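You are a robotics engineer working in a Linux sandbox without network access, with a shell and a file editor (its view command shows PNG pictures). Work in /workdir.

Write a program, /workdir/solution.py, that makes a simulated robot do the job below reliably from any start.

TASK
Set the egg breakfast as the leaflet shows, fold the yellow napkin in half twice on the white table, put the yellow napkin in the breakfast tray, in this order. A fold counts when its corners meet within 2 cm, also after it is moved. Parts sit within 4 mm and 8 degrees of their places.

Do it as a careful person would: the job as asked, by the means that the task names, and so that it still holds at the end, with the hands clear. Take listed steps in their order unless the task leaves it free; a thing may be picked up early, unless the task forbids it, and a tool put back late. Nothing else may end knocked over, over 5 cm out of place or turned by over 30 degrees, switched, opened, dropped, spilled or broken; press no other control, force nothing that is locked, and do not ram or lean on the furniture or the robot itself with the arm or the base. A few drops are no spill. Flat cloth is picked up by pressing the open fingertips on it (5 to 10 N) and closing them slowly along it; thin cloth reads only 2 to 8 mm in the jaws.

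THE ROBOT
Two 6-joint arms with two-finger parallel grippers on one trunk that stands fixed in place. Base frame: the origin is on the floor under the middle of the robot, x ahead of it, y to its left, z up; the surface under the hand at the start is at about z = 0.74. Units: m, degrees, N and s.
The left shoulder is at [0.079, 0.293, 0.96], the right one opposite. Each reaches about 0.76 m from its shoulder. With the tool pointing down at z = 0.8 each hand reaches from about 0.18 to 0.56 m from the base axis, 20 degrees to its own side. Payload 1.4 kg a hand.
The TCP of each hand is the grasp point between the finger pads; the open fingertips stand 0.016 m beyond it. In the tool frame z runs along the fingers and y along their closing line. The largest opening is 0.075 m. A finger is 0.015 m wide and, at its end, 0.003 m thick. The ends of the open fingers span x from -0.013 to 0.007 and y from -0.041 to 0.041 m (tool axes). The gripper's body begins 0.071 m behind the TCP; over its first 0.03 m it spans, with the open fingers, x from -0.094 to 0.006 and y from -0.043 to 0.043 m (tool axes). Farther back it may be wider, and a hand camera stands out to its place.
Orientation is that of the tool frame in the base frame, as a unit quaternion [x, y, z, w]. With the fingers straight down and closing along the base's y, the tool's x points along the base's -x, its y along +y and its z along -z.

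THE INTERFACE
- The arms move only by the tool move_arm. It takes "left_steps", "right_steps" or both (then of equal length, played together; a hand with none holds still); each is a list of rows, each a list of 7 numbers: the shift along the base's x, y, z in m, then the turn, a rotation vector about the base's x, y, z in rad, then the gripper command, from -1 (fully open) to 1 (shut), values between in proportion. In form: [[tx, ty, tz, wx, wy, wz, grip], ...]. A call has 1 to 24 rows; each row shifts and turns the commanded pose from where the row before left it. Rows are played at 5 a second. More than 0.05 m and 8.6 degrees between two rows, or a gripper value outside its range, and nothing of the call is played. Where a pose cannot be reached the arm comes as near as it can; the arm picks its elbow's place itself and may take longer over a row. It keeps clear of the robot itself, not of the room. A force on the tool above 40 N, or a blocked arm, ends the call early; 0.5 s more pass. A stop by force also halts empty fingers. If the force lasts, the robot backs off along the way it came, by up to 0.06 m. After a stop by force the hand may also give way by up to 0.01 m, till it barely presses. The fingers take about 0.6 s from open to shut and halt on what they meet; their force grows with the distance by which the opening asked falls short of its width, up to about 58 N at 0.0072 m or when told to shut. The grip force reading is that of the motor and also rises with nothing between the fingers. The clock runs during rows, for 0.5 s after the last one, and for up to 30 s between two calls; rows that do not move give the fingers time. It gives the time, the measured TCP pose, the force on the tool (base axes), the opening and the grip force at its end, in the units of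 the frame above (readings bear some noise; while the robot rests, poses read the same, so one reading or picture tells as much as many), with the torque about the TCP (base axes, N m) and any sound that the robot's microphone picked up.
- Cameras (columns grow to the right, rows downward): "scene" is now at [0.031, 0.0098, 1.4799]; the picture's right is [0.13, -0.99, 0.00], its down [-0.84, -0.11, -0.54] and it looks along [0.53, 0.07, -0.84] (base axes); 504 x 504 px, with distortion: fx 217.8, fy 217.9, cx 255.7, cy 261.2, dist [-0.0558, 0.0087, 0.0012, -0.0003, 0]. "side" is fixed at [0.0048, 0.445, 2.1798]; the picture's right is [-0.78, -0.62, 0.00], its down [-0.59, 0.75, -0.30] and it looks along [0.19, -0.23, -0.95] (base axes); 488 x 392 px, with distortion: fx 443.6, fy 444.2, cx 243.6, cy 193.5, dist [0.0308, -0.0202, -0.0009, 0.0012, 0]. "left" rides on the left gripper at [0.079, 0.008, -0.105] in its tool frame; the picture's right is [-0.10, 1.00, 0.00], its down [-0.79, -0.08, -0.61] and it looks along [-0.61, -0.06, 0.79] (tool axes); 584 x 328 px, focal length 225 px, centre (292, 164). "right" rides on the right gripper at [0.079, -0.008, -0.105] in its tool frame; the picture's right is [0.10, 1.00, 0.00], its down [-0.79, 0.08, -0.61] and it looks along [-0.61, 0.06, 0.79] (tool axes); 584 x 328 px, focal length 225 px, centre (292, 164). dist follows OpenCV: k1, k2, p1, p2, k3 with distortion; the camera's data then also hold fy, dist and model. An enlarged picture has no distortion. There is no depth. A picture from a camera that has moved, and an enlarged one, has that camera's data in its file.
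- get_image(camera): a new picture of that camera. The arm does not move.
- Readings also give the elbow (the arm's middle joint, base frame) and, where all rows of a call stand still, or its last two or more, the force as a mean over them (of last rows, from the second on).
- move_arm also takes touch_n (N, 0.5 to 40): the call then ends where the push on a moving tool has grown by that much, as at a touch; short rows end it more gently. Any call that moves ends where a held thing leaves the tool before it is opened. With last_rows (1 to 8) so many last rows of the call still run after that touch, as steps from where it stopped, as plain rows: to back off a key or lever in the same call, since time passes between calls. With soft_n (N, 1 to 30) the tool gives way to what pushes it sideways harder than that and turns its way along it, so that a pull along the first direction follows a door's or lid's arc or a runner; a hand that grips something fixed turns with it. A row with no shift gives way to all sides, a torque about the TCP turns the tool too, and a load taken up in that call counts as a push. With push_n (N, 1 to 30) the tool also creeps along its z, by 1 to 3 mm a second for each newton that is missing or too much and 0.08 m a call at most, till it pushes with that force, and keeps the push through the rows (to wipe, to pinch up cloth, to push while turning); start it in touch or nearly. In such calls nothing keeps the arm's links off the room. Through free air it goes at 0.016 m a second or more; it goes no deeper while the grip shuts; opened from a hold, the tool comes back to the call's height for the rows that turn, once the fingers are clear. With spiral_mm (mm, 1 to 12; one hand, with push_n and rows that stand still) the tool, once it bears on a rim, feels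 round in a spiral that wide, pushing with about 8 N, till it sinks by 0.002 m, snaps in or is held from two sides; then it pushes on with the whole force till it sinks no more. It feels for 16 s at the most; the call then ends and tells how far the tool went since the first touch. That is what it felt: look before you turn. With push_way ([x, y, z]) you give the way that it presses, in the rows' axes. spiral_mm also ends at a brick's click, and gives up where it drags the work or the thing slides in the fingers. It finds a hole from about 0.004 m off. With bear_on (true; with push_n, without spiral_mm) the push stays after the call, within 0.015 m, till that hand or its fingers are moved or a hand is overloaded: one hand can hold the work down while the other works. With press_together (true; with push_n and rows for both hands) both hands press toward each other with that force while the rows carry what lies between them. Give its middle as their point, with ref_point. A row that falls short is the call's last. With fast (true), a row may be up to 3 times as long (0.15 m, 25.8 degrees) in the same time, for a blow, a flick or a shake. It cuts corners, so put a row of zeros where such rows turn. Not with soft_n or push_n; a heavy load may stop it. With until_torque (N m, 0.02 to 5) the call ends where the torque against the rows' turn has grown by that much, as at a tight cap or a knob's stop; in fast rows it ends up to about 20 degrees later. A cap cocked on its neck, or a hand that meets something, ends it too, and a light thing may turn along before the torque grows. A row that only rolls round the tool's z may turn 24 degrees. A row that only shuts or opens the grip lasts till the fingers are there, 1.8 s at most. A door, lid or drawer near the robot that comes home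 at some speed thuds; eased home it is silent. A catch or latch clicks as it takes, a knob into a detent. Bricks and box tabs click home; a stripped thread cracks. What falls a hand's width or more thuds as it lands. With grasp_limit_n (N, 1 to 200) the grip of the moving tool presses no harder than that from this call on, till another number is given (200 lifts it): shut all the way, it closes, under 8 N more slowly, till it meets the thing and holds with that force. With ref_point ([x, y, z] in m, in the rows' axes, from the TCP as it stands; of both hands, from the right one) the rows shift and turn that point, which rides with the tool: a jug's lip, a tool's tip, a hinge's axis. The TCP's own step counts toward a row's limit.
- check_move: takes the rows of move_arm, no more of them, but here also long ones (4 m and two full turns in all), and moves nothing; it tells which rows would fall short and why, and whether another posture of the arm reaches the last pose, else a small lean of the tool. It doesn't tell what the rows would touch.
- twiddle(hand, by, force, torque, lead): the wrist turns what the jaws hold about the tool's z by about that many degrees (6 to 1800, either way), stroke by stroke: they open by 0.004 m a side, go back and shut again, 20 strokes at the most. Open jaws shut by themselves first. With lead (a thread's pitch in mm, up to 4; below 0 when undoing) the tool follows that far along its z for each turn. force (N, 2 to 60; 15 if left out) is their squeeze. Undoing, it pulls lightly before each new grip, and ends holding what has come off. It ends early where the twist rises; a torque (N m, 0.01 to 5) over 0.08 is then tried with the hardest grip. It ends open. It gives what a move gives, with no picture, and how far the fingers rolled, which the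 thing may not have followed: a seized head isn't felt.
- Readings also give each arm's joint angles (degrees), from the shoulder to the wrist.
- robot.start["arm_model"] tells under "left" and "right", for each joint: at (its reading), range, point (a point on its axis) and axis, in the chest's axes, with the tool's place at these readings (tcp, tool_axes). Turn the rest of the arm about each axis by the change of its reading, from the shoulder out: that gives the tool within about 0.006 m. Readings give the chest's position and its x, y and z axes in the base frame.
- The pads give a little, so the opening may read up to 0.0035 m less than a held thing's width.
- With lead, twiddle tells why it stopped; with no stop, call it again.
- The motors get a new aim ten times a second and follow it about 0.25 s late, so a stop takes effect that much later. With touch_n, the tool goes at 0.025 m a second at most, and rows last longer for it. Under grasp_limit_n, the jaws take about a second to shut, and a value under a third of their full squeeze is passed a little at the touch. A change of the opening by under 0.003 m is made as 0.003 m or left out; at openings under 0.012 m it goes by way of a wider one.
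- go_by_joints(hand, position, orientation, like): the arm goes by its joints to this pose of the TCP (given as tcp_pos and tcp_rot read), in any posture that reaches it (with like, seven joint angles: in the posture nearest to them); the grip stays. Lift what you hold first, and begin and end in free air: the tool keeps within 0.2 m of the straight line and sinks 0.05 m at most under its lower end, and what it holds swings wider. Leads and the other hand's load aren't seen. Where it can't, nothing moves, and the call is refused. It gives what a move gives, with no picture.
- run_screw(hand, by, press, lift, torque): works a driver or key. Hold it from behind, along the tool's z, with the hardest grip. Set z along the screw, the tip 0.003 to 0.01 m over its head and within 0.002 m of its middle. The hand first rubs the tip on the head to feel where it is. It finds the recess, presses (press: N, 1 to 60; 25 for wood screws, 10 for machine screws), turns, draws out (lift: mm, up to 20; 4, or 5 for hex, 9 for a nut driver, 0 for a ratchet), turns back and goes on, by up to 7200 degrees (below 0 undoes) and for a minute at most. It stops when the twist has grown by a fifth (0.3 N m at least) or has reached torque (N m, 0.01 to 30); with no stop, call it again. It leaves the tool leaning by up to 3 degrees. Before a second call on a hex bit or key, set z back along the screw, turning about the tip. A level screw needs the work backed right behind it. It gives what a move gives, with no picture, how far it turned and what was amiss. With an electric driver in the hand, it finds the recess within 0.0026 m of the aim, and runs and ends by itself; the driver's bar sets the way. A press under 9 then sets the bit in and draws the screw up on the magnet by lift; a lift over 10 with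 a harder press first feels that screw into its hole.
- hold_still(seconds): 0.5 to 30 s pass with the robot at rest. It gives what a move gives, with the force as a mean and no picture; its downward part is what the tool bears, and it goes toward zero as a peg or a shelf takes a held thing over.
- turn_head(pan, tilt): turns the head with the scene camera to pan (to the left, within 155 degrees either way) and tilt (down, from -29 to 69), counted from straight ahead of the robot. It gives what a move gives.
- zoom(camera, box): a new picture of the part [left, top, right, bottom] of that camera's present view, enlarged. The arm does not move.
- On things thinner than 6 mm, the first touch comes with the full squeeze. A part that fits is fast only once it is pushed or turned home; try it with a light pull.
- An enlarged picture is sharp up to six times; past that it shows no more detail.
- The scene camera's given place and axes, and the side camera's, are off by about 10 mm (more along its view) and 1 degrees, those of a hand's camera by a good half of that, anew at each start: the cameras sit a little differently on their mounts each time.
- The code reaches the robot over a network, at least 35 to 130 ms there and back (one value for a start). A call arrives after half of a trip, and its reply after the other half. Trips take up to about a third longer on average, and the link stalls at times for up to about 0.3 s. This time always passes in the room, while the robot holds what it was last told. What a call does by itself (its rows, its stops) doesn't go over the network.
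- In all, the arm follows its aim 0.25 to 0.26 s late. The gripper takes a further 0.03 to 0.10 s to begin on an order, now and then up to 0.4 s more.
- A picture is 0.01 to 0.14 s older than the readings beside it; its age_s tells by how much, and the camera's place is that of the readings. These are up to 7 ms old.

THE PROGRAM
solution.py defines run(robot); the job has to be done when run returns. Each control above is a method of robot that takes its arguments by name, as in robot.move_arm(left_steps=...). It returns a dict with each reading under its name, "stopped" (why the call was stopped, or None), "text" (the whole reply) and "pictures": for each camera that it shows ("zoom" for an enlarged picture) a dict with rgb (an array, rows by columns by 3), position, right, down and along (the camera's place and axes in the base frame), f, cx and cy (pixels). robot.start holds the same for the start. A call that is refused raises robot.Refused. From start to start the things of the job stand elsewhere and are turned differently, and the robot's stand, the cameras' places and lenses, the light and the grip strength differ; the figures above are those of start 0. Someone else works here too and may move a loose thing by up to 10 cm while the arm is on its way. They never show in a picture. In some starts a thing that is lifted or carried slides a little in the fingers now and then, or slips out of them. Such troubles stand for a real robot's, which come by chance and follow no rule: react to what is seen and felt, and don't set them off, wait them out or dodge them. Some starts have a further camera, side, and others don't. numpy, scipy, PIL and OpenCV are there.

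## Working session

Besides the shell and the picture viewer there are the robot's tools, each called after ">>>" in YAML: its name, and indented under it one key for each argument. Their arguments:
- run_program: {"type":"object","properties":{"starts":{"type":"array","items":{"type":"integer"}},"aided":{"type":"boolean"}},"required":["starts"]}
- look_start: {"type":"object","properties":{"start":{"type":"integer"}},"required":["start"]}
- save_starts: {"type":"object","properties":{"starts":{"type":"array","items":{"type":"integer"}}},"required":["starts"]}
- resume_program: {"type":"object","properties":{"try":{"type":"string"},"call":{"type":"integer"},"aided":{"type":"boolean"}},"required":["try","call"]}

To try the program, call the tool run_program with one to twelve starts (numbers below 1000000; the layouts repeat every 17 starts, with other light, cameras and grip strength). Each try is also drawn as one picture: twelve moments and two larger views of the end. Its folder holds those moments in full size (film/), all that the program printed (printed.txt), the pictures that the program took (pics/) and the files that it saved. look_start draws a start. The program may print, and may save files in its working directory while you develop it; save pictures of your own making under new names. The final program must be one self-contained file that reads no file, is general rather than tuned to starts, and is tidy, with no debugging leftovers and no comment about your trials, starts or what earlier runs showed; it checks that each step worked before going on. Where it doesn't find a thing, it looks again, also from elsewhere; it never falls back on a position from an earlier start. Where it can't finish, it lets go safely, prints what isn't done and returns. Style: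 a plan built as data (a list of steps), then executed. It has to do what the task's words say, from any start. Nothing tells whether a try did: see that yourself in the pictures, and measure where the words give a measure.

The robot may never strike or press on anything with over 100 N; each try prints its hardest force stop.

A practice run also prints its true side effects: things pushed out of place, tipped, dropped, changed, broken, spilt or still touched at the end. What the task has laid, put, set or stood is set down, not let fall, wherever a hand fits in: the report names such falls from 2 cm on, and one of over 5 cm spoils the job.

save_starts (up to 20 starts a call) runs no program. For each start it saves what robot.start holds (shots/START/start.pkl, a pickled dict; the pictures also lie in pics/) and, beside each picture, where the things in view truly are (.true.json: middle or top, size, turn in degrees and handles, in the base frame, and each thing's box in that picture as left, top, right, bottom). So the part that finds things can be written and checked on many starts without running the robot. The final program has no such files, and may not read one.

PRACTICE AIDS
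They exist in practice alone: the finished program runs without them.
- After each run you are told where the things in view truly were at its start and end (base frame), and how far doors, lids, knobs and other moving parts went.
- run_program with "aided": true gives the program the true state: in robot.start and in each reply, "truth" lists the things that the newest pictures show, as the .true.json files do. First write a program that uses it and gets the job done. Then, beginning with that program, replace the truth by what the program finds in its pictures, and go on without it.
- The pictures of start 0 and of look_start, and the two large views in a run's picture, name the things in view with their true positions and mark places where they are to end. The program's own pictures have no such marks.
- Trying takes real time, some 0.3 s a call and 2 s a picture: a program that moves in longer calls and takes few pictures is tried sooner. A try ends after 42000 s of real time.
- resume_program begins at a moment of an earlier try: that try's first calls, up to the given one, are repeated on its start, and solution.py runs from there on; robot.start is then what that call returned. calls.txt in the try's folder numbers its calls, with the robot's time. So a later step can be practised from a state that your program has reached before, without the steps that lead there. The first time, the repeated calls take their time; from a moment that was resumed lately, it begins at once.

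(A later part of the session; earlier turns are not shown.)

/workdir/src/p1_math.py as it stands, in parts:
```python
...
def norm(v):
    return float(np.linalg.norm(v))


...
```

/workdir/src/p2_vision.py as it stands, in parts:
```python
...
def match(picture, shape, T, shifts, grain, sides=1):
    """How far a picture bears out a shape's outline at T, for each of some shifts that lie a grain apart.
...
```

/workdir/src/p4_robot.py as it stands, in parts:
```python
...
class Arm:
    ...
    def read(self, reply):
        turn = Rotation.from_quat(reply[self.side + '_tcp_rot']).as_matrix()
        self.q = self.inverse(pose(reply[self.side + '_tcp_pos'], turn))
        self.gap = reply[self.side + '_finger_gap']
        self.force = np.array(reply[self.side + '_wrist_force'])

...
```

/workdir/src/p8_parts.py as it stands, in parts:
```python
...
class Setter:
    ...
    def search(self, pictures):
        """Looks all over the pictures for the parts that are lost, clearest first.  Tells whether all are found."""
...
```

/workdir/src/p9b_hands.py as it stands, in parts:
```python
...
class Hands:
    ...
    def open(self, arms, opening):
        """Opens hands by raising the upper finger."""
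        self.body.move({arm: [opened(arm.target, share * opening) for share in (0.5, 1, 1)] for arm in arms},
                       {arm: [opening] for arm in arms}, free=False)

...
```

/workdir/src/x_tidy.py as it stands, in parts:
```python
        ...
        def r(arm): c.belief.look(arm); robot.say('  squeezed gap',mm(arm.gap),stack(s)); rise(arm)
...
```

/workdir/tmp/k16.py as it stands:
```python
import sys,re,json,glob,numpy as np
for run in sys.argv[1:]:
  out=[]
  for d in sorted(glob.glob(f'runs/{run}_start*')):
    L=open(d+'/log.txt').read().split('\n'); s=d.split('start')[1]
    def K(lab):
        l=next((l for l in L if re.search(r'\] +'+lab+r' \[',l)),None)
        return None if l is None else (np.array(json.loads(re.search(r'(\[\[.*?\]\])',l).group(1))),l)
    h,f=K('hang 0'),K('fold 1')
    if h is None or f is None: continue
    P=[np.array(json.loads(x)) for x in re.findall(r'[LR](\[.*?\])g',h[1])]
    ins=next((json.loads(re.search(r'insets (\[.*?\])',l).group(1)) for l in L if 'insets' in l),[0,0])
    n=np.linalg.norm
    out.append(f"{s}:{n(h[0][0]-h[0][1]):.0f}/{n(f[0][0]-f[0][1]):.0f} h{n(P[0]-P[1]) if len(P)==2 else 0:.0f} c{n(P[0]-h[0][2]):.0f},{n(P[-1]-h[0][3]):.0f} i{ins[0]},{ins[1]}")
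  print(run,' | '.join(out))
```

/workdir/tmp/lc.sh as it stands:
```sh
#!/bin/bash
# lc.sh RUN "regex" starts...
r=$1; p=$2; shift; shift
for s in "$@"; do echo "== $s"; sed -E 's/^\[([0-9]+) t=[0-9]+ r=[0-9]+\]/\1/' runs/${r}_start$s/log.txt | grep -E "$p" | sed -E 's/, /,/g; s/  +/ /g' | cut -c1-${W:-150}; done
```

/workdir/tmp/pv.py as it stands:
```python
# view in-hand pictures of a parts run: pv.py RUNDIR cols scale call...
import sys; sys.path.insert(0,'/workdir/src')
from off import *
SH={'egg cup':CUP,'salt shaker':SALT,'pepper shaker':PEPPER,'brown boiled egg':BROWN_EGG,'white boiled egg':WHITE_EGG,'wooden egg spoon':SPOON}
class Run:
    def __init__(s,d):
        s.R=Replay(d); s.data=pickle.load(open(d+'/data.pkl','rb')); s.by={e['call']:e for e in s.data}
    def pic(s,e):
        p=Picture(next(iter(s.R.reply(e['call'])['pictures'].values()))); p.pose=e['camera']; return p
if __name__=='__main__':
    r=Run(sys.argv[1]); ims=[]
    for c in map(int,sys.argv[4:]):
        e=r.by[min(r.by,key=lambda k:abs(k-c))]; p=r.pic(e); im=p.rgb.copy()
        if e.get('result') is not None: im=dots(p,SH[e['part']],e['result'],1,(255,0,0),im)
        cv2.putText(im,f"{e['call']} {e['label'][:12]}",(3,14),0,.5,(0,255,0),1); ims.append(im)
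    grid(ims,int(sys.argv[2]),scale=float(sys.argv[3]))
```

```bash
cd /workdir; python3 tmp/k14.py 038; python3 tmp/k16.py 038; W=170 tmp/lc.sh 038 "fold again [0-9]|sight left|TIDY|TIDIED|short|TROUBLE|draw on|FOLD|IN tray|squeezed" 290 299 | sed -E 's/ [LR]\[[-0-9,]*\]g.*//'
```

```text
038 287:330/352 h298 c25,37 i17,28 | 288:352/358 h296 c26,41 i17,32 | 289:317/356 h297 c30,38 i21,29 | 290:346/356 h297 c31,41 i20,31 | 291:341/357 h300 c27,37 i20,25 | 293:337/355 h301 c26,38 i18,28 | 295:335/350 h296 c25,42 i17,34 | 297:319/358 h284 c29,39 i19,43 | 299:344/358 h291 c25,27 i20,35 | 301:342/357 h292 c27,34 i22,30 | 302:308/354 h297 c27,33 i17,35 | 303:346/357 h293 c32,31 i20,34
== 290
65 TROUBLE there is no way to grip the salt shaker ([206.4,18.4,-1.3],0,8)
69 TROUBLE there is no way to grip the salt shaker ([206.4,18.4,-1.3],0,8)
71 TROUBLE there is no way to grip the salt shaker ([206.4,18.4,-1.3],0,8)
73 TROUBLE there is no way to grip the salt shaker ([206.4,18.4,-1.3],0,8)
75 TROUBLE there is no way to grip the salt shaker ([206.4,18.4,-1.3],0,8)
77 TROUBLE there is no way to grip the salt shaker ([206.4,18.4,-1.3],0,8)
79 TROUBLE there is no way to grip the salt shaker ([206.4,18.4,-1.3],0,8)
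81 TROUBLE there is no way to grip the salt shaker ([206.4,18.4,-1.3],0,8)
83 TROUBLE there is no way to grip the salt shaker ([206.4,18.4,-1.3],0,8)
83 TROUBLE there is no way to grip the pepper shaker ([219.8,28.3,-1.3],0,8)
85 TROUBLE there is no way to grip the pepper shaker ([219.8,28.3,-1.3],0,8)
87 TROUBLE there is no way to grip the pepper shaker ([219.8,28.3,-1.3],0,8)
89 TROUBLE there is no way to grip the pepper shaker ([219.8,28.3,-1.3],0,8)
91 TROUBLE there is no way to grip the pepper shaker ([219.8,28.3,-1.3],0,8)
93 TROUBLE there is no way to grip the pepper shaker ([219.8,28.3,-1.3],0,8)
95 TROUBLE there is no way to grip the pepper shaker ([219.8,28.3,-1.3],0,8)
97 TROUBLE there is no way to grip the pepper shaker ([219.8,28.3,-1.3],0,8)
99 TROUBLE there is no way to grip the pepper shaker ([219.8,28.3,-1.3],0,8)
175 TROUBLE there is no way to grip the salt shaker ([206.4,18.4,-1.3],0,8)
197 TROUBLE there is no way to grip the pepper shaker ([218.7,29.2,-1.3],0,8)
202 TROUBLE there is no way to grip the pepper shaker ([218.7,29.2,-1.3],0,8)
204 TROUBLE there is no way to grip the pepper shaker ([218.7,29.2,-1.3],0,8)
206 TROUBLE there is no way to grip the pepper shaker ([218.7,29.2,-1.3],0,8)
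208 TROUBLE there is no way to grip the pepper shaker ([218.7,29.2,-1.3],0,8)
210 TROUBLE there is no way to grip the pepper shaker ([218.7,29.2,-1.3],0,8)
212 TROUBLE there is no way to grip the pepper shaker ([218.7,29.2,-1.3],0,8)
214 TROUBLE there is no way to grip the pepper shaker ([218.7,29.2,-1.3],0,8)
216 TROUBLE there is no way to grip the pepper shaker ([218.7,29.2,-1.3],0,8)
281 sight left moved [-1,0] err [3,-2]
287 sight left moved [-1,0] err [2,-2]
301 TIDY left span 28 K12 u [8,-4] v [-4,7] z [0,3] max 17
307 short [5,10] K12 u [8,-5] v [-4,7] z [0,4] max 17
309 short [7,18] K12 u [8,-5] v [-4,7] z [0,4] max 17
315 squeezed gap 20.6 K12 u [8,-4] v [3,5] z [0,5] max 13
317 TROUBLE short the napkin's stripes are not to be seen
317 TIDIED K12 u [7,-7] v [2,3] z [0,2] max 14
317 TIDY left span 28 K03 u [9,12] v [1,-2] z [0,0] max 4
323 short [1,0] K03 u [10,11] v [0,-3] z [0,0] max 3
323 TIDIED K03 u [10,11] v [0,-3] z [0,0] max 3
325 FOLD 1 [[436,133,0],[408,473,0],[394,472,2],[433,134,0]] 3-0:[-3,1,0] 2-1:[-14,-1,2] 
383 fold again 0 [[429,202,0],[422,262,136],[403,255,141],[427,202,0]] 3-0:[-2,0,0] 2-1:[-19,-7,5]
385 sight left moved [2,2] err [-2,1]
387 fold again 1 [[429,202,0],[424,233,84],[406,225,87],[427,202,0]] [[-5,31,84],[-23,23,87],[-2,0,0]] max 93
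389 sight left moved [1,0] err [-1,1]
391 fold again 2 [[429,202,0],[425,218,47],[407,210,49],[427,202,0]] [[-4,16,47],[-22,8,49],[-2,0,0]] max 54
393 sight left moved [0,0] err [-1,1]
395 fold again 3 [[429,202,0],[426,212,25],[408,204,27],[427,202,0]] [[-3,10,25],[-21,2,27],[-2,0,0]] max 34
399 fold again 4 [[429,202,0],[411,219,5],[414,191,0],[426,202,1]] [[-18,17,5],[-15,-11,0],[-3,0,1]] max 29
401 TIDY left span 28 K0321 u [8,8,-3,25] v [15,12,0,-3] z [0,1,0,5] max 29
407 short [2,0] K0321 u [8,8,-2,26] v [15,12,-2,-6] z [0,0,0,4] max 29
407 TIDIED K0321 u [8,8,-2,26] v [15,12,-2,-6] z [0,0,0,4] max 29
409 FOLD 2 [[429,202,0],[408,220,4],[412,192,0],[426,202,0]] [[-21,18,4],[-17,-10,0],[-3,0,0]] max 29 
450 TIDY left span 28 K0321 u [-4,-6,-11,21] v [11,8,-3,-5] z [6,10,8,6] max 33
456 short [11,0] K0321 u [-3,-7,-12,20] v [6,7,-4,-5] z [0,2,0,4] max 32
456 TIDIED K0321 u [-3,-7,-12,20] v [6,7,-4,-5] z [0,2,0,4] max 32
458 IN tray [[314,54,6],[338,63,10],[306,64,6],[310,53,8]] [[24,9,4],[-8,10,0],[-4,-1,2]] max 32 
== 299
265 sight left moved [2,0] err [1,-3]
271 sight left moved [0,0] err [1,-3]
285 TIDY left span 28 K12 u [2,1] v [-3,1] z [0,0] max 4
291 short [5,0] K12 u [1,0] v [-3,1] z [0,0] max 4
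291 TIDIED K12 u [1,0] v [-3,1] z [0,0] max 4
291 TIDY right span 28 K03 u [2,19] v [2,-9] z [0,7] max 21
299 short [14,40] K03 u [2,18] v [2,-8] z [0,7] max 20
301 short [16,0] K03 u [2,18] v [2,-8] z [0,7] max 20
302 short [16,0] K03 u [2,18] v [2,-8] z [0,7] max 20
304 short [15,0] K03 u [2,18] v [2,-8] z [0,7] max 20
309 squeezed gap 26.0 K03 u [7,22] v [3,-6] z [0,17] max 24
311 short [10,0] K03 u [7,18] v [2,-8] z [0,10] max 18
313 short [9,0] K03 u [7,18] v [2,-8] z [0,10] max 18
320 squeezed gap 25.4 K03 u [12,22] v [3,-6] z [0,17] max 22
322 short [5,0] K03 u [11,18] v [3,-8] z [0,10] max 16
322 TIDIED K03 u [11,18] v [3,-8] z [0,10] max 16
324 FOLD 1 [[372,-46,0],[382,303,0],[381,298,0],[361,-39,10]] 3-0:[-11,7,10] 2-1:[-1,-5,0] 
353 fold again 0 [[371,-6,0],[364,48,132],[361,53,123],[362,1,15]] [[-7,54,132],[-10,59,123],[-9,7,15]] max 143
355 sight left moved [9,-2] err [0,-6]
357 fold again 1 [[371,-6,0],[371,17,80],[368,25,72],[363,0,15]] [[0,23,80],[-3,31,72],[-8,6,15]] max 83
359 sight left moved [0,1] err [0,-5]
361 fold again 2 [[371,-6,0],[371,2,45],[368,11,39],[363,-1,15]] [[0,8,45],[-3,17,39],[-8,5,15]] max 46
363 sight left moved [1,0] err [1,-5]
365 fold again 3 [[374,-10,0],[371,-3,22],[368,6,16],[364,-8,4]] [[-3,7,22],[-6,16,16],[-10,2,4]] max 23
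369 fold again 4 [[373,-9,0],[350,0,17],[364,-1,17],[364,-7,1]] [[-23,9,17],[-9,8,17],[-9,2,1]] max 30
372 TIDY right span 28 K0321 u [2,3,9,9] v [18,9,8,-6] z [0,1,17,17] max 30
379 short [0,4] K0321 u [2,3,2,6] v [18,9,14,-7] z [0,3,13,9] max 27
379 TIDIED K0321 u [2,3,2,6] v [18,9,14,-7] z [0,3,13,9] max 27
381 FOLD 2 [[373,-9,0],[348,-3,9],[369,-9,13],[364,-7,3]] [[-25,6,9],[-4,0,13],[-9,2,3]] max 27 
439 TROUBLE present the napkin cannot be drawn over the table's edge
488 TIDY right span 28 K0321 u [-1,-2,-2,6] v [11,4,6,-18] z [12,14,19,15] max 29
496 short [0,2] K0321 u [-3,-5,-4,4] v [11,5,5,-18] z [2,1,8,1] max 29
496 TIDIED K0321 u [-3,-5,-4,4] v [11,5,5,-18] z [2,1,8,1] max 29
498 IN tray [[383,-147,8],[391,-119,7],[382,-141,14],[381,-141,7]] [[8,28,-1],[-1,6,6],[-2,6,-1]] max 29 Traceback (most recent call last):
  File "/workdir/tmp/k14.py", line 17, in <module>
    E=S['release 1'][1]; H=S[ks[-1]][2]; row=np.array(row); K=S[ks[-1]][1]
                             ~~^^^^
IndexError: list index out of range
```

```bash
cd /workdir; cat tmp/lab.py; sed -n 1,30p tmp/k14.py; cat tmp/lc.sh
```

```text
# python3 tmp/lab.py RUN scale cols "label1,label2" starts...   scene zooms by label (label:n = n-th such); label+L / label+R = next hand picture
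import sys,re,pickle,glob,cv2,numpy as np
run,scale,cols,labels=sys.argv[1],float(sys.argv[2]),int(sys.argv[3]),sys.argv[4].split(','); ims=[]
for s in sys.argv[5:]:
    d=f'runs/{run}_start{s}'; log=pickle.load(open(d+'/log.pkl','rb')); files=sorted(glob.glob(d+'/pics/*.png')); nums=sorted({int(f.split('/')[-1].split('_')[0]) for f in files})
    ks=[k for k,l in enumerate(log) if l[2].get('pictures')]; num=dict(zip(ks,nums)) if len(ks)==len(nums) else dict(zip(ks[::-1],nums[::-1]))
    lines=open(d+'/log.txt').read().split('\n')
    for lab in labels:
        m=re.match(r'([^:+<]+)(?::(-?\d+))?(?:([+<])([LR])(\d*))?$',lab); name,n,way,hand,skip=m.groups(); n=int(n or 0); skip=int(skip or 0)
        hit=[int(l[1:].split()[0]) for l in lines if re.search(r'\] +'+re.escape(name)+r' \[\[',l)] or [int(l[1:].split()[0]) for l in lines if '] '+name in l]
        im=None
        if len(hit)>max(n,-n-1):
            k=hit[n]; cam='zoom'
            if hand:
                cam=dict(L='left',R='right')[hand]; c=[j for j in ks if cam in log[j][2]['pictures'] and (j>k if way=='+' else j<=k)]; c=c if way=='+' else c[::-1]; k=c[skip] if len(c)>skip else None
            if k in num:
                im=cv2.imread(f'{d}/pics/{num[k]:03d}_{cam}.png')
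        if im is None: im=np.zeros((8,8,3),np.uint8)
        else:
            if hand: im=im[:,40:544]
            im=cv2.resize(im,None,fx=scale,fy=scale,interpolation=cv2.INTER_AREA if scale<=1 else cv2.INTER_CUBIC); cv2.putText(im,f'{s} {lab} {num[k]}',(2,12),0,.45,(0,0,255),1)
        ims.append(im)
rows=[ims[i:i+cols] for i in range(0,len(ims),cols)]; w=max(i.shape[1] for i in ims); M=[]
for r in rows:
    R=np.zeros((max(i.shape[0] for i in r),cols*w,3),np.uint8)
    for k,i in enumerate(r): R[:i.shape[0],k*w:k*w+i.shape[1]]=i
    M.append(R)
cv2.imwrite('tmp/m.png',np.vstack(M))
# where the fold line lies (head picture at the landing), from the true lower corners, at both ends
import sys,re,json,glob; sys.path.insert(0,'tmp'); sys.path.insert(0,'src')
from pv import *
f=lambda v:','.join('%d'%round(x) for x in np.ravel(v)); A=[]
for run in sys.argv[1:]:
  for d in sorted(glob.glob(f'runs/{run}_start*')):
    L=open(d+'/log.txt').read().split('\n'); s=d.split('start')[1]; S={}
    for l in L:
        m=re.search(r'^\[(\d+).*\] +(fold \d|release \d) (\[\[.*?\]\])',l)
        if m: S[m.group(2)]=(int(m.group(1)),np.array(json.loads(m.group(3))),{a:np.array(json.loads(r.group(1))) for a in 'LR' for r in [re.search(a+r'(\[.*?\])g',l)] if r})
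    if 'release 1' not in S: continue
    r=Run(d); ks=[k for k in S if k.startswith('fold')][2:]; row=[]
    for k in ks+['release 1']:
        e=r.by[S[k][0]]; p=r.pic(e); o=Outline(p,p.white(),4*MM); K=e['K']; left=unit(flat(K[1]-K[0])); ahead=np.cross(left,Z)
        u=(o.points-K[0])@left; v=(o.points-K[0])@ahead; w=(K[1]-K[0])@left
        row.append([v[(u>a)&(u<a+.04)].max()*1e3 for a in (.01,w-.05)])
    E=S['release 1'][1]; H=S[ks[-1]][2]; row=np.array(row); K=S[ks[-1]][1]
    res=[*row[-2],H['R'][0]-E[3,0],H['L'][0]-E[2,0],(E[3]-E[0])[0],(E[2]-E[1])[0],H['R'][0]-K[0,0],H['L'][0]-K[1,0]]; A.append(res)
    print(run,s,'R',f(row[:,0]),'L',f(row[:,1]),'efftail',f(res[2:4]),'e',f(res[4:6]),'lowmove',f((S['release 1'][1]-S['fold 1'][1])[:2,0]))
A=np.array(A); print(A.mean(0),A.std(0)); print(np.corrcoef(A.T)[[2,3]])
#!/bin/bash
# lc.sh RUN "regex" starts...
r=$1; p=$2; shift; shift
for s in "$@"; do echo "== $s"; sed -E 's/^\[([0-9]+) t=[0-9]+ r=[0-9]+\]/\1/' runs/${r}_start$s/log.txt | grep -E "$p" | sed -E 's/, /,/g; s/  +/ /g' | cut -c1-${W:-150}; done
```

```bash
cd /workdir; python3 tmp/lab.py 038 0.62 5 "FOLD 1,fold again 3,fold again 3+L,fold again 4,FOLD 2" 290 299 303 297 && echo ok
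```

```text
ok
```

View /workdir/tmp/m.png

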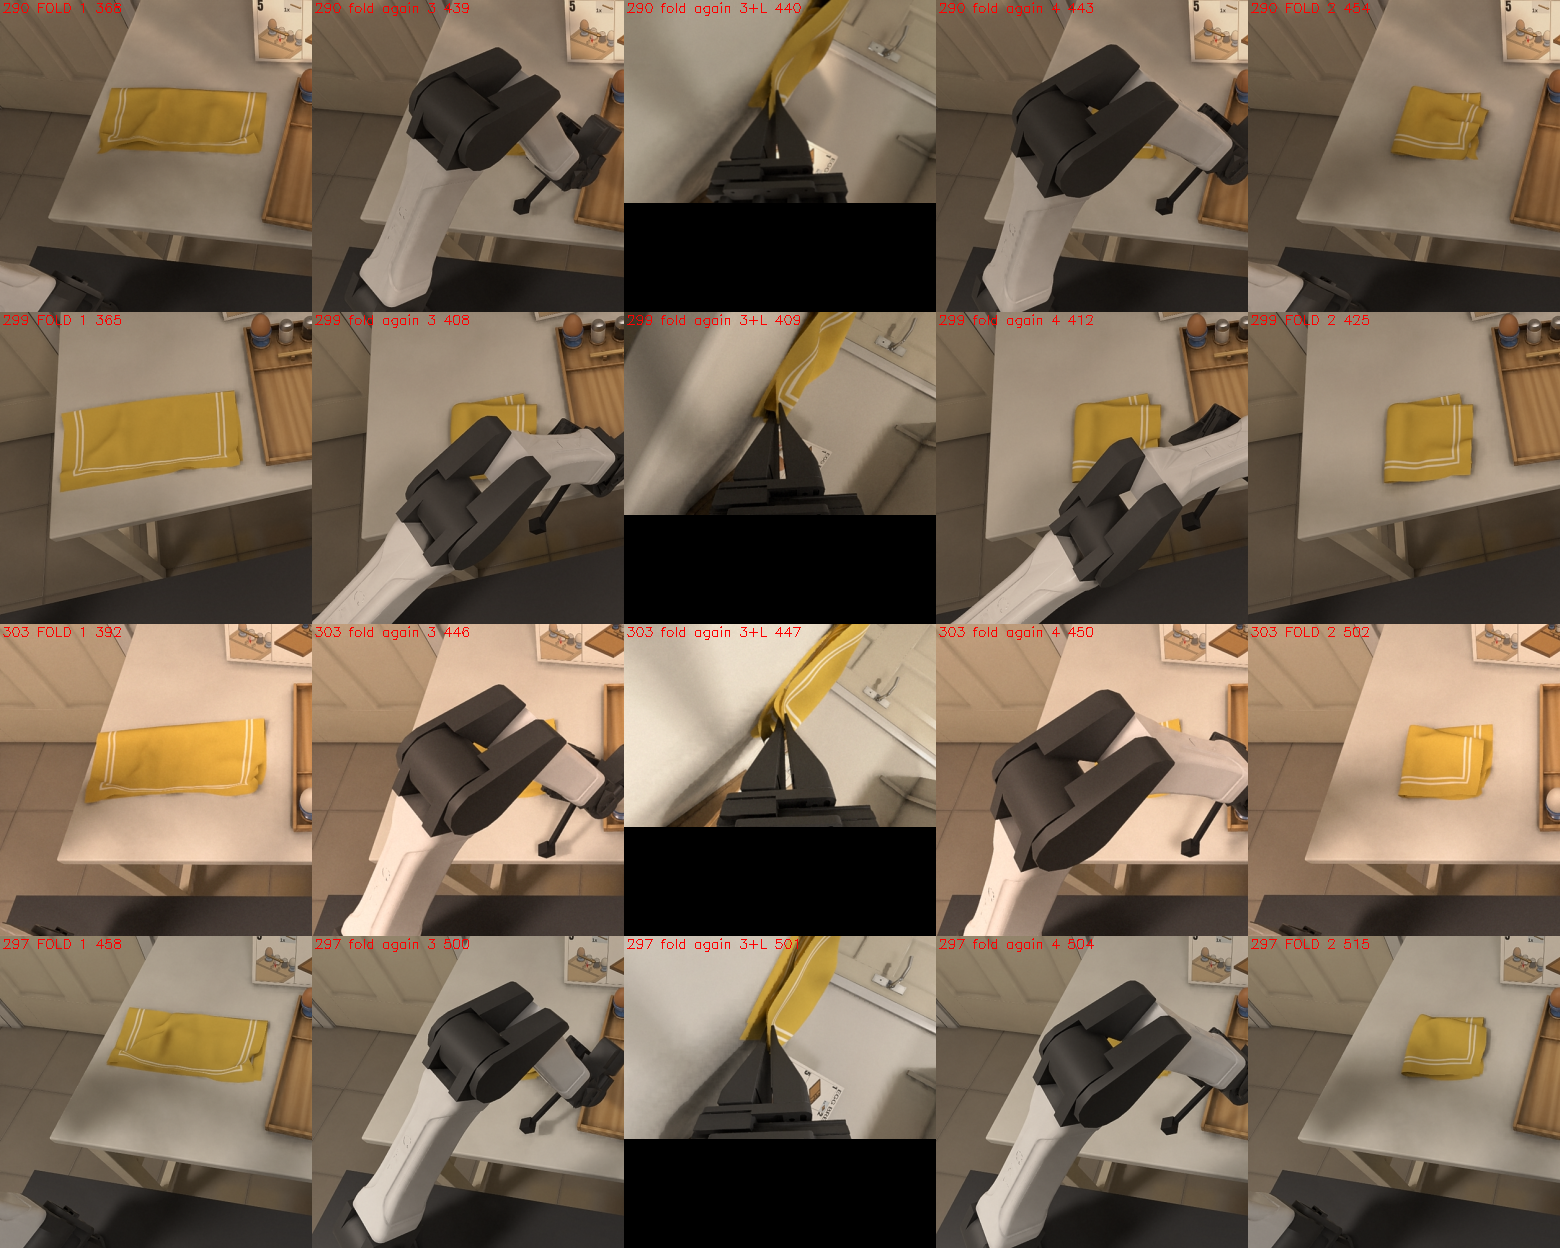

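```bash
cd /workdir; cat > tmp/k17.py <<'E'
# fold 1: errors (top minus lower; ahead, outward, z) at landing, after release, after tidy
import sys,re,json,glob,numpy as np
f=lambda v:','.join('%d'%round(x) for x in np.ravel(v)).ljust(12); A=[]
for run in sys.argv[1:]:
  for d in sorted(glob.glob(f'runs/{run}_start*')):
    L=open(d+'/log.txt').read().split('\n'); s=d.split('start')[1]; S={}
    for l in L:
        m=re.search(r'^\[(\d+).*\] +(fold \d|release \d|FOLD \d|lay out \d) (\[\[.*?\]\])',l)
        if m: S[m.group(2)]=(np.array(json.loads(m.group(3))),{a:np.array(json.loads(r.group(1))) for a in 'LR' for r in [re.search(a+r'(\[.*?\])g',l)] if r})
    if 'FOLD 1' not in S: continue
    last=[k for k in S if re.match(r'fold \d',k)][-1]; rel=[k for k in S if k.startswith('release')][-1]
    K,H=S[last]; left=K[1]-K[0]; left[2]=0; left=left/np.linalg.norm(left); ahead=np.cross(left,[0,0,1]); row=[]
    sl=next((l.split('SLACK ')[1] for l in L if 'SLACK' in l),'')
    for arm,(t,b),sg in (('R',(3,0),-1),('L',(2,1),1)):
        B=np.c_[ahead,sg*left,[0,0,1]]; row.append([(H[arm]-K[b])@B,(K[t]-K[b])@B,(S[rel][0][t]-S[rel][0][b])@B,(S['FOLD 1'][0][t]-S['FOLD 1'][0][b])@B,(S[rel][0][b]-K[b])@B])
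    A.append(row); print(s,sl,'R',*map(f,row[0][:4]),f(row[0][4][:2]),'| L',*map(f,row[1][:4]),f(row[1][4][:2]))
A=np.array(A); np.set_printoptions(precision=0,suppress=True,linewidth=200)
for a in (0,1): print('RL'[a],'mean',*A[:,a].mean(0),'sd',*A[:,a].std(0))
E
echo "      hand-lower   held-lower   released     tidied       lower moved"; python3 tmp/k17.py 038; python3 tmp/k17.py 037 | cut -c1-150;  python3 tmp/k17.py 035 | tail -2
```

```text
      hand-lower   held-lower   released     tidied       lower moved
287  R 25,-29,17    1,1,22       -7,-6,0      -7,-5,0      -2,-2        | L 24,-20,14    9,1,23       -4,-4,0      -4,-4,1      0,1         
288  R 24,-32,17    2,-1,26      -8,-6,5      -8,-6,3      0,0          | L 24,-17,15    7,-1,22      1,-1,6       1,0,1        0,1         
289  R 27,-28,22    16,4,24      6,-1,7       7,0,2        -6,-8        | L 24,-24,16    9,-1,26      -8,-9,0      -8,-10,4     3,7         
290  R 29,-32,23    9,3,20       -7,-5,0      -3,-1,0      -1,-6        | L 26,-22,18    7,0,28       -12,-11,3    -14,0,2      2,6         
291  R 26,-27,20    17,1,14      1,-9,1       -1,-7,0      -2,-5        | L 24,-23,16    9,-2,25      -10,-7,4     -8,-6,2      4,6         
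293  R 26,-29,23    4,0,19       -13,-5,0     -13,-5,0     -3,-4        | L 22,-17,17    9,1,25       -11,-7,10    -11,-6,6     1,4         
295  R 26,-29,18    7,4,25       1,2,1        1,2,0        0,-1         | L 27,-18,14    9,-2,23      4,-3,1       4,-5,1       1,1         
297  R 27,-43,21    5,-11,21     -3,-14,0     -4,-15,0     -1,-1        | L 31,-18,16    10,1,26      1,0,7        4,1,2        0,0         
299  R 27,-40,19    24,-5,35     -12,-17,7    -11,-7,10    0,-1         | L 27,-21,15    7,-5,25      -1,-4,0      -1,-5,0      1,1         
301  R 24,-27,20    16,1,29      6,-1,3       5,-1,3       -1,-1        | L 23,-22,15    9,0,25       0,-3,1       0,-3,1       1,1         
302  R 23,-32,21    19,-3,12     16,-9,1      13,-3,0      -1,-1        | L 28,-18,14    9,1,23       -4,-8,0      -6,-9,0      0,1         
303  R 25,-33,20    30,-5,36     -10,-13,18   -14,-6,17    -2,-3        | L 23,-27,16    5,-4,25      -8,-5,9      -6,-3,7      1,3         
R mean [ 26. -32.  20.] [12. -1. 24.] [-2. -7.  4.] [-3. -4.  3.] [-2. -3.  0.] sd [2. 5. 2.] [9. 4. 7.] [8. 5. 5.] [8. 4. 5.] [2. 2. 0.]
L mean [ 25. -21.  16.] [ 8. -1. 25.] [-4. -5.  3.] [-4. -4.  2.] [1. 3. 0.] sd [2. 3. 1.] [1. 2. 2.] [5. 3. 4.] [5. 3. 2.] [1. 2. 0.]
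273 20 R 28,-33,21    19,5,24      21,3,3       11,5,1       -11,-1       | L 35,-20,16    21,2,24      13,1,6       10,0,0       0,1         
275 20 R 27,-33,20    17,3,20      7,-7,6       7,-5,1       -1,1         | L 32,-22,12    18,-5,20     8,-6,2       8,-6,1       -1,1        
276 20 R 25,-31,20    -2,-2,20     -5,-3,0      -5,-2,0      0,1          | L 33,-14,12    15,2,21      5,0,1        -2,-3,0      0,0         
277 32 R 34,-40,20    19,3,27      9,1,7        4,3,4        0,0          | L 31,-11,12    13,0,18      10,-1,5      6,2,0        0,0         
278 32 R 29,-36,21    19,2,29      8,-5,1       7,-4,1       0,-1         | L 30,-15,13    15,-4,18     9,-6,1       7,-6,1       2,1         
279 20 R 29,-36,19    14,-2,21     3,-7,2       2,-6,3       0,-1         | L 36,-22,12    21,-4,19     14,-4,1      9,-2,1       0,0         
281 44 R 31,-30,20    20,0,20      11,-7,1      3,-5,1       0,-1         | L 43,-20,11    35,2,18      29,2,1       16,8,4       0,1         
282 20 R 25,-38,19    13,1,27      4,-4,2       4,-4,2       0,-1         | L 38,-15,14    18,-1,22     11,-4,1      11,-4,7      0,2         
283 20 R 31,-29,21    7,4,21       -4,-1,4      -6,0,0       -1,-3        | L 31,-20,12    15,-3,22     2,-6,6       -5,-7,6      0,2         
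285 32 R 72,-36,22    62,-41,4     58,-11,1     67,1,0       -6,-8        | L -7,-27,12    -23,-5,20    -39,-16,7    -25,-18,0    0,3         
286 44 R 6,-25,19     11,8,13      -2,3,18      -5,8,15      -1,-2        | L 31,-24,15    15,-2,23     14,-5,13     6,-2,3       -6,2        
R mean [ 31. -33.  20.] [18. -2. 21.] [10. -3.  4.] [ 8. -1.  3.] [-2. -1.  0.] sd [15.  4.  1.] [15. 13.  7.] [17.  4.  5.] [19.  4.  4.] [3. 2. 0.]
L mean [ 30. -19.  13.] [15. -2. 20.] [ 7. -4.  4.] [ 4. -3.  2.] [-0.  1.  0.] sd [12.  4.  1.] [13.  3.  2.] [16.  5.  4.] [11.  6.  2.] [2. 1. 0.]
R mean [ 30. -38.  22.] [20. -5. 26.] [ 1. -8.  5.] [ 0. -5.  2.] [-1. -1. -0.] sd [ 4. 11.  1.] [ 7. 11.  6.] [7. 9. 3.] [7. 9. 2.] [1. 2. 1.]
L mean [ 32. -21.  14.] [17. -0. 22.] [ 6. -1.  3.] [ 4. -2.  3.] [1. 1. 0.] sd [3. 3. 2.] [4. 3. 2.] [6. 4. 3.] [6. 5. 4.] [1. 1. 0.]
```

```bash
cd /workdir; W=175 tmp/lc.sh 038 " (lay out 2|fold [0-9]|release [0-9]) \[" 290 293 289 299 303 | sed -E 's/ 3-0:[^L]*/ /'; python3 tmp/lab.py 038 0.62 5 "fold 1,release 0,release 1,fold 1+L,fold 1+R" 290 299 303 288 && echo ok
```

```text
== 290
278 lay out 2 [[445,120,0],[407,473,0],[445,473,84],[475,119,74]] L[462,454,70]g1.6 R[492,157,75]g1.6
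284 fold 0 [[445,119,0],[407,473,0],[430,476,59],[465,117,46]] L[450,456,47]g1.6 R[483,155,48]g1.6
290 fold 1 [[445,119,0],[407,473,0],[414,474,28],[454,117,20]] L[435,454,18]g1.6 R[470,154,23]g1.6
295 release 0 [[443,125,0],[408,479,0],[414,475,27],[436,129,0]] L[434,456,17]g1.6 R[425,147,86]g17.5
298 release 1 [[443,125,0],[408,479,0],[397,467,3],[436,129,0]] L[401,489,83]g17.5 R[425,148,87]g17.5
== 293
307 lay out 2 [[423,92,0],[390,444,0],[438,445,87],[447,91,74]] L[451,429,74]g1.8 R[466,123,76]g1.8
313 fold 0 [[423,91,0],[390,444,0],[412,446,53],[446,89,47]] L[427,430,44]g1.8 R[466,121,51]g1.8
319 fold 1 [[424,91,0],[391,444,0],[400,446,25],[428,91,19]] L[415,429,17]g1.8 R[447,122,23]g1.8
324 release 0 [[421,95,0],[392,448,0],[400,447,25],[408,99,0]] L[415,430,17]g1.8 R[402,125,89]g17.5
327 release 1 [[421,95,0],[392,448,0],[382,440,10],[408,99,0]] L[381,468,87]g17.5 R[402,125,89]g17.5
== 289
306 lay out 2 [[428,124,0],[404,479,0],[444,478,83],[462,119,76]] L[457,455,70]g1.5 R[475,153,77]g1.5
312 fold 0 [[428,124,0],[404,479,0],[429,479,56],[455,120,51]] L[445,457,44]g1.5 R[467,153,51]g1.5
318 fold 1 [[428,124,0],[404,479,0],[413,479,26],[444,121,24]] L[430,457,16]g1.5 R[453,154,22]g1.5
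323 release 0 [[421,132,0],[405,482,0],[413,480,26],[427,133,8]] L[430,458,15]g1.5 R[404,147,80]g17.6
326 release 1 [[421,132,0],[407,486,0],[400,477,0],[427,133,7]] L[396,493,82]g17.6 R[403,147,81]g17.6
== 299
262 lay out 2 [[371,-55,0],[382,302,0],[418,295,85],[432,-38,94]] L[434,277,72]g1.5 R[421,-18,77]g1.5
268 fold 0 [[371,-55,0],[382,302,0],[404,297,55],[426,-37,65]] L[423,280,44]g1.5 R[413,-18,48]g1.5
274 fold 1 [[371,-56,0],[382,302,0],[389,297,25],[395,-52,35]] L[408,280,15]g1.5 R[399,-17,19]g1.5
279 release 0 [[371,-55,0],[383,303,0],[390,300,25],[360,-37,8]] L[409,282,15]g1.5 R[350,-21,83]g18.6
282 release 1 [[371,-55,0],[383,303,0],[382,299,0],[360,-38,7]] L[379,320,84]g17.7 R[350,-21,83]g18.6
== 303
302 lay out 2 [[402,98,0],[362,453,0],[421,460,94],[445,117,92]] L[425,427,71]g1.6 R[436,141,76]g1.6
308 fold 0 [[403,96,0],[361,451,0],[370,442,52],[453,108,66]] L[390,422,42]g1.6 R[441,133,50]g1.6
314 fold 1 [[403,97,0],[361,452,0],[366,449,25],[432,105,36]] L[387,428,16]g1.6 R[424,133,20]g1.6
319 release 0 [[401,100,0],[362,454,0],[366,450,24],[390,112,18]] L[387,429,15]g1.6 R[378,126,84]g18.3
322 release 1 [[401,100,0],[362,455,0],[355,449,9],[390,112,18]] L[357,467,83]g17.5 R[377,126,85]g18.3
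ok
```

View /workdir/tmp/m.png

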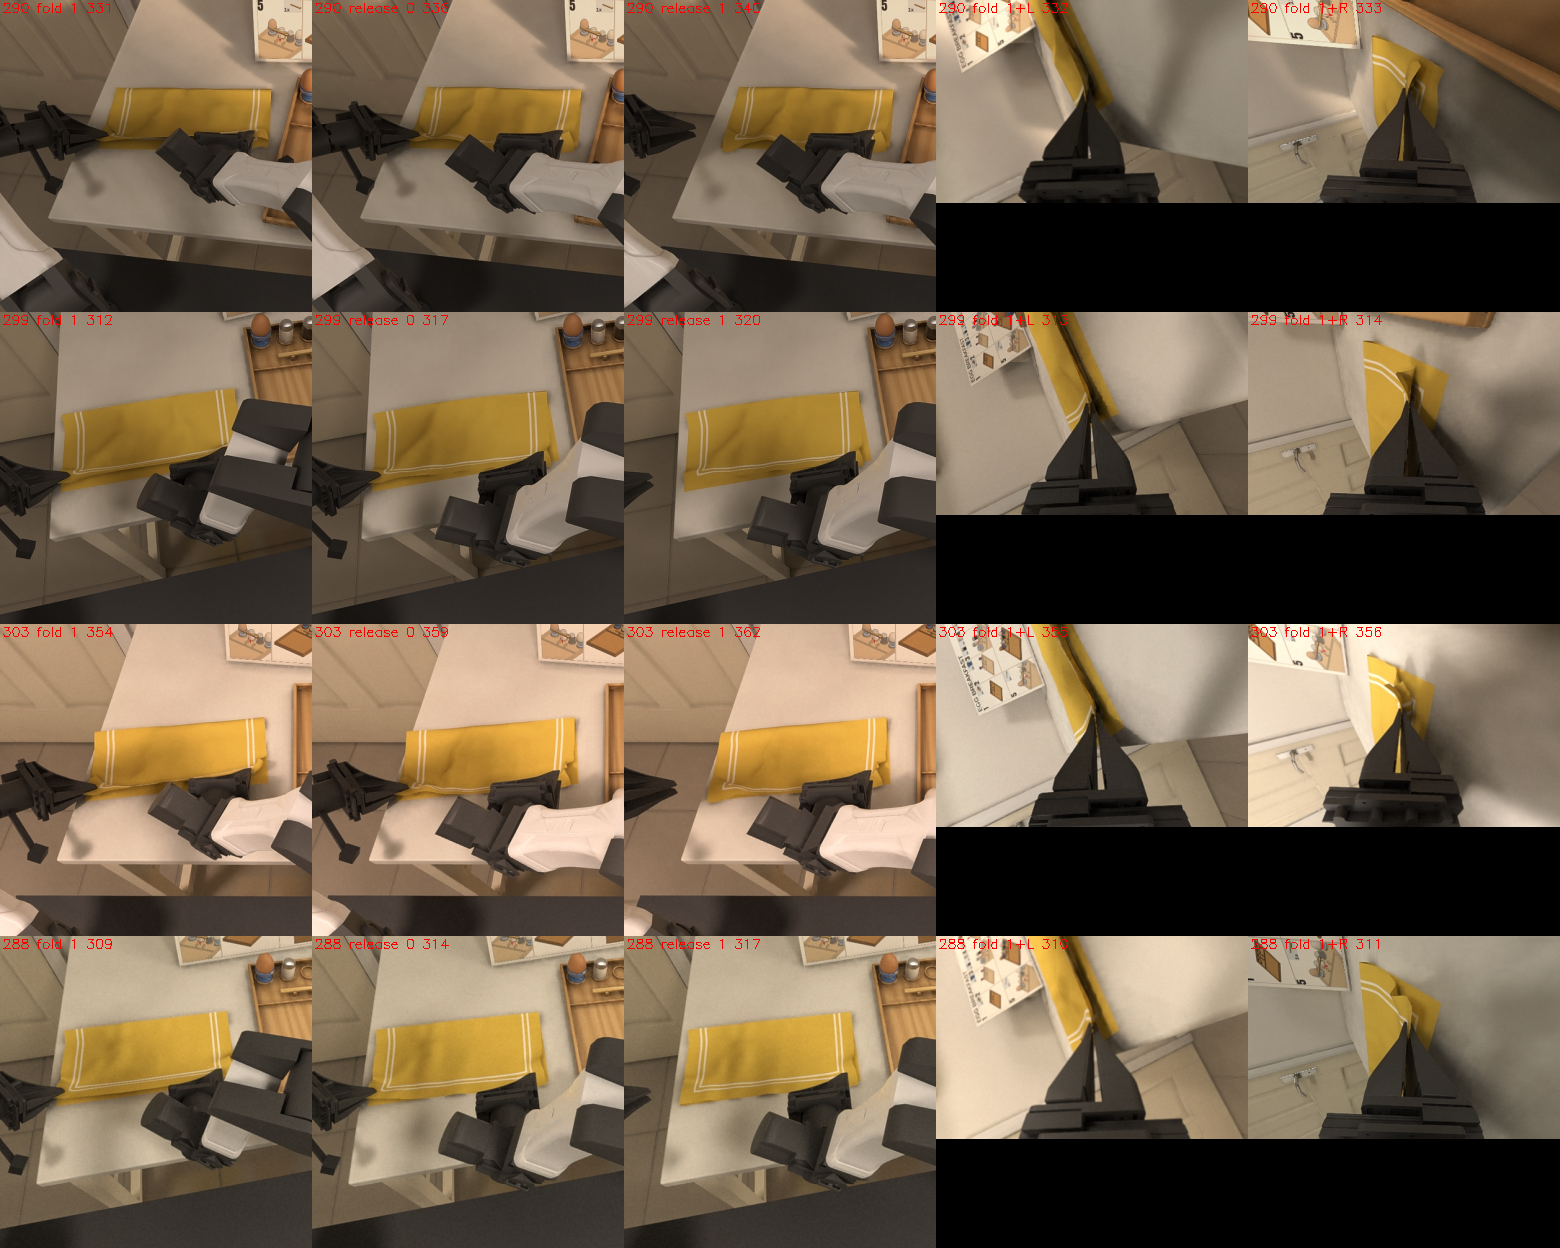

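```bash
cd /workdir; cat > tmp/k18.py <<'E'
# fold 2: (ahead, left, z) relative to K0
import sys,re,json,glob,numpy as np
f=lambda v:','.join('%d'%round(x) for x in np.ravel(v)).ljust(11); A=[]
for run in sys.argv[1:]:
  for d in sorted(glob.glob(f'runs/{run}_start*')):
    L=open(d+'/log.txt').read().split('\n'); s=d.split('start')[1]; S={}
    for l in L:
        m=re.search(r'^\[(\d+).*\] +(fold again \d|FOLD \d|IN tray) (\[\[.*?\]\])',l)
        if m: S[m.group(2)]=(np.array(json.loads(m.group(3))),{a:np.array(json.loads(r.group(1))) for a in 'LR' for r in [re.search(a+r'(\[.*?\])g',l)] if r})
    if 'FOLD 2' not in S: continue
    ks=[k for k in S if k.startswith('fold again')]; K=S['FOLD 1'][0]; left=(K[1]-K[0])*[1,1,0]; left=left/np.linalg.norm(left); B=np.c_[np.cross(left,[0,0,1]),left,[0,0,1]]
    (Kh,H),Kr,Kt=S[ks[-2]],S[ks[-1]][0],S['FOLD 2'][0]; out=(S[ks[-1]][1].get('L',H['L'])-H['L'])@B
    mx=lambda K:int(round(max(np.linalg.norm(a-b) for a in K for b in K)))
    row=[(K[3]-K[0])@B,(K[2]-K[1])@B,(H['L']-Kh[0])@B,(Kh[1]-Kh[0])@B,(Kh[2]-Kh[0])@B,(Kr[1]-Kh[1])@B,(Kr[2]-Kh[2])@B,(Kr[1]-Kr[0])@B,(Kr[2]-Kr[0])@B]; A.append(row)
    print(s,*map(f,row[:5]),f(out[:2]),'|',f(row[5][:2]),f(row[6][:2]),'|',f(row[7]),f(row[8]),mx(Kr),mx(Kt),mx(S['IN tray'][0]) if 'IN tray' in S else '')
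A=np.array(A); np.set_printoptions(precision=0,suppress=True,linewidth=200); print('mean',*A.mean(0)); print('sd  ',*A.std(0))
E
echo "    eR          eL          hand        K1 held     K2 held     out           K1 moved    K2 moved      K1 final    K2 final"; python3 tmp/k18.py 038 037 035
```

```text
    eR          eL          hand        K1 held     K2 held     out           K1 moved    K2 moved      K1 final    K2 final
287 -7,5,0      -4,-4,1     33,13,16    4,1,24      0,6,20      -22,-45     | 2,-5        4,-11       | 6,-4,3      4,-5,2      8 8 6
288 -8,6,3      1,0,1       23,15,16    -3,3,21     -4,7,19     -20,-45     | 0,1         4,-6        | -3,3,14     0,0,13      15 10 14
289 7,0,2       -7,-10,4    29,24,17    5,8,29      -3,17,20    -17,-49     | 0,-6        2,-9        | 5,2,4       -2,8,1      14 14 12
290 -3,1,0      -14,0,2     22,23,16    -2,10,25    -21,4,27    -22,-45     | -14,8       5,-13       | -17,18,5    -16,-10,0   29 29 32
291 -1,7,0      -8,-6,2     23,9,17     -2,2,23     -11,1,9     -19,-48     | -4,2        1,-2        | -6,4,8      -10,-1,0    11 12 13
293 -13,5,0     -11,-6,6    15,20,18    -7,8,26     -19,14,21   -20,-52     | -5,-3       3,-10       | -13,5,13    -16,3,13    21 14 12
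295 1,-2,0      4,-5,1      25,12,16    2,2,25      6,6,20      -19,-47     | -4,-2       1,-6        | -3,0,2      6,0,4       11 10 10
297 -4,15,0     4,1,2       30,19,15    4,3,28      3,4,24      -22,-44     | 1,-2        4,-9        | 5,1,4       7,-5,0      24 24 19
299 -11,7,10    -1,-5,0     28,14,16    -3,7,22     -6,16,16    -21,-48     | -21,2       -4,-7       | -23,8,17    -9,8,17     30 27 29
301 5,1,3       0,-3,1      29,15,16    4,3,28      3,8,23      -19,-50     | -4,-2       5,-11       | 0,1,11      8,-3,3      14 12 10
302 13,2,0      -6,-9,0     26,17,15    7,10,24     2,18,17     -20,-48     | 2,-4        3,-9        | 9,7,8       4,10,7      22 14 20
303 -14,6,17    -6,-3,7     14,26,20    -15,23,22   -21,25,18   -19,-53     | -1,-6       3,-14       | -15,22,17   -17,15,7    31 24 22
273 11,-5,1     10,0,0      28,16,14    13,4,22     23,5,20     -18,-48     | 1,-2        2,-7        | 14,2,5      26,-2,2     26 26 24
275 7,5,1       8,-6,1      33,8,16     9,3,23      15,9,17     -16,-50     | -4,-5       1,-10       | 5,-2,4      16,-1,2     16 16 12
276 -5,2,0      -2,-3,0     23,18,15    0,9,22      0,10,19     -16,-48     | 1,-5        2,-8        | 2,6,1       3,4,1       7 8 18
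277 4,-3,4      6,2,0       30,10,17    3,3,23      7,3,21      -17,-48     | 5,-9        5,-11       | 7,-5,5      12,-7,2     14 14 9
278 7,4,1       7,-6,1      25,27,16    1,15,27     9,22,20     -18,-49     | 1,-5        3,-7        | 2,10,14     12,15,6     20 15 20
279 2,6,3       9,-2,1      29,15,14    4,3,25      12,7,21     -17,-49     | 0,-6        -4,-6       | 4,-2,1      8,2,1       8 7 9
281 3,5,1       16,8,4      25,11,16    5,5,21      21,-1,25    -19,-49     | -1,2        3,-8        | 5,7,10      25,-9,7     28 27 33
282 4,4,2       11,-4,7     22,20,15    -5,10,24    3,14,20     -18,-47     | -4,-2       0,-8        | -9,8,2      3,6,4       17 18 18
283 -6,0,0      -5,-7,6     22,25,18    -3,11,27    -8,8,12     -18,-51     | 0,-4        1,-2        | -4,7,13     -7,6,0      16 10 13
285 67,0,0      -24,-18,0   23,19,15    17,7,25     -5,28,17    -15,-51     | -6,-5       -3,-5       | 15,2,17     -4,23,16    80 89 99
286 -5,-9,15    6,-2,3      4,-6,16     -9,-4,20    -5,-8,21    -24,-46     | 1,-4        3,-8        | -9,-8,7     -2,-16,6    17 18 16
238 3,4,1       7,-4,15     27,10,16    -3,0,26     -6,7,21     -16,-51     | 7,-10       4,-11       | 4,-9,11     -2,-3,15    17 14 12
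239 6,31,8      4,-12,4     18,26,14    -1,9,28     0,23,16     -16,-49     | 2,-5        2,-5        | 2,4,8       2,18,1      32 32 27
240 7,7,4       8,4,3       33,11,16    10,5,21     18,4,21     -18,-47     | -3,-7       -2,-9       | 6,-2,2      15,-5,3     16 16 18
241 7,4,3       0,-2,1      31,9,19     12,7,18     5,2,21      -18,-50     | -2,-1       6,-9        | 10,7,13     11,-7,1     18 15 17
242 -8,2,1      -2,-5,3     22,20,14    -6,10,23    -6,12,19    -16,-50     | -7,2        -1,-10      | -10,14,1    -4,5,1      18 18 19
243 -13,5,0     -8,-3,0     15,11,18    -15,9,25    -24,13,22   -22,-48     | 0,-8        0,-10       | -14,1,7     -23,3,7     24 24 26
244 3,-1,1      14,-4,1     30,17,17    1,10,26     9,15,18     -20,-47     | 0,-8        4,-9        | 1,1,3       13,5,3      14 14 17
247 -7,6,0      5,1,0       28,15,17    0,11,21     4,10,20     -20,-49     | -2,-6       1,-8        | -1,5,12     6,2,14      16 11 11
248 -1,0,1      -2,-4,1     28,13,18    -4,11,20    -6,16,17    -21,-48     | 1,-7        5,-10       | -2,4,16     -1,6,15     17 8 12
251 6,-8,5      12,7,0      24,4,15     -5,7,20     4,4,22      -21,-48     | 2,-4        2,-10       | -3,4,0      6,-5,2      19 16 10
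252 5,6,5       4,0,5       29,19,17    1,5,27      4,5,26      -19,-46     | -3,2        2,-8        | -2,7,7      6,-4,7      13 14 19
254 -5,8,1      4,1,1       28,18,16    7,12,21     10,13,18    -17,-47     | -7,5        4,-8        | 0,17,5      14,5,1      18 15 17
mean [2. 4. 3.] [ 1. -3.  2.] [25. 16. 16.] [ 1.  7. 24.] [ 0. 10. 20.] [ -2.  -3. -16.] [  2.  -8. -14.] [-1.  4.  8.] [3. 2. 5.]
sd   [13.  7.  4.] [8. 5. 3.] [6. 7. 1.] [7. 5. 3.] [11.  8.  3.] [5. 4. 6.] [2. 3. 6.] [9. 7. 5.] [11.  8.  5.]
```

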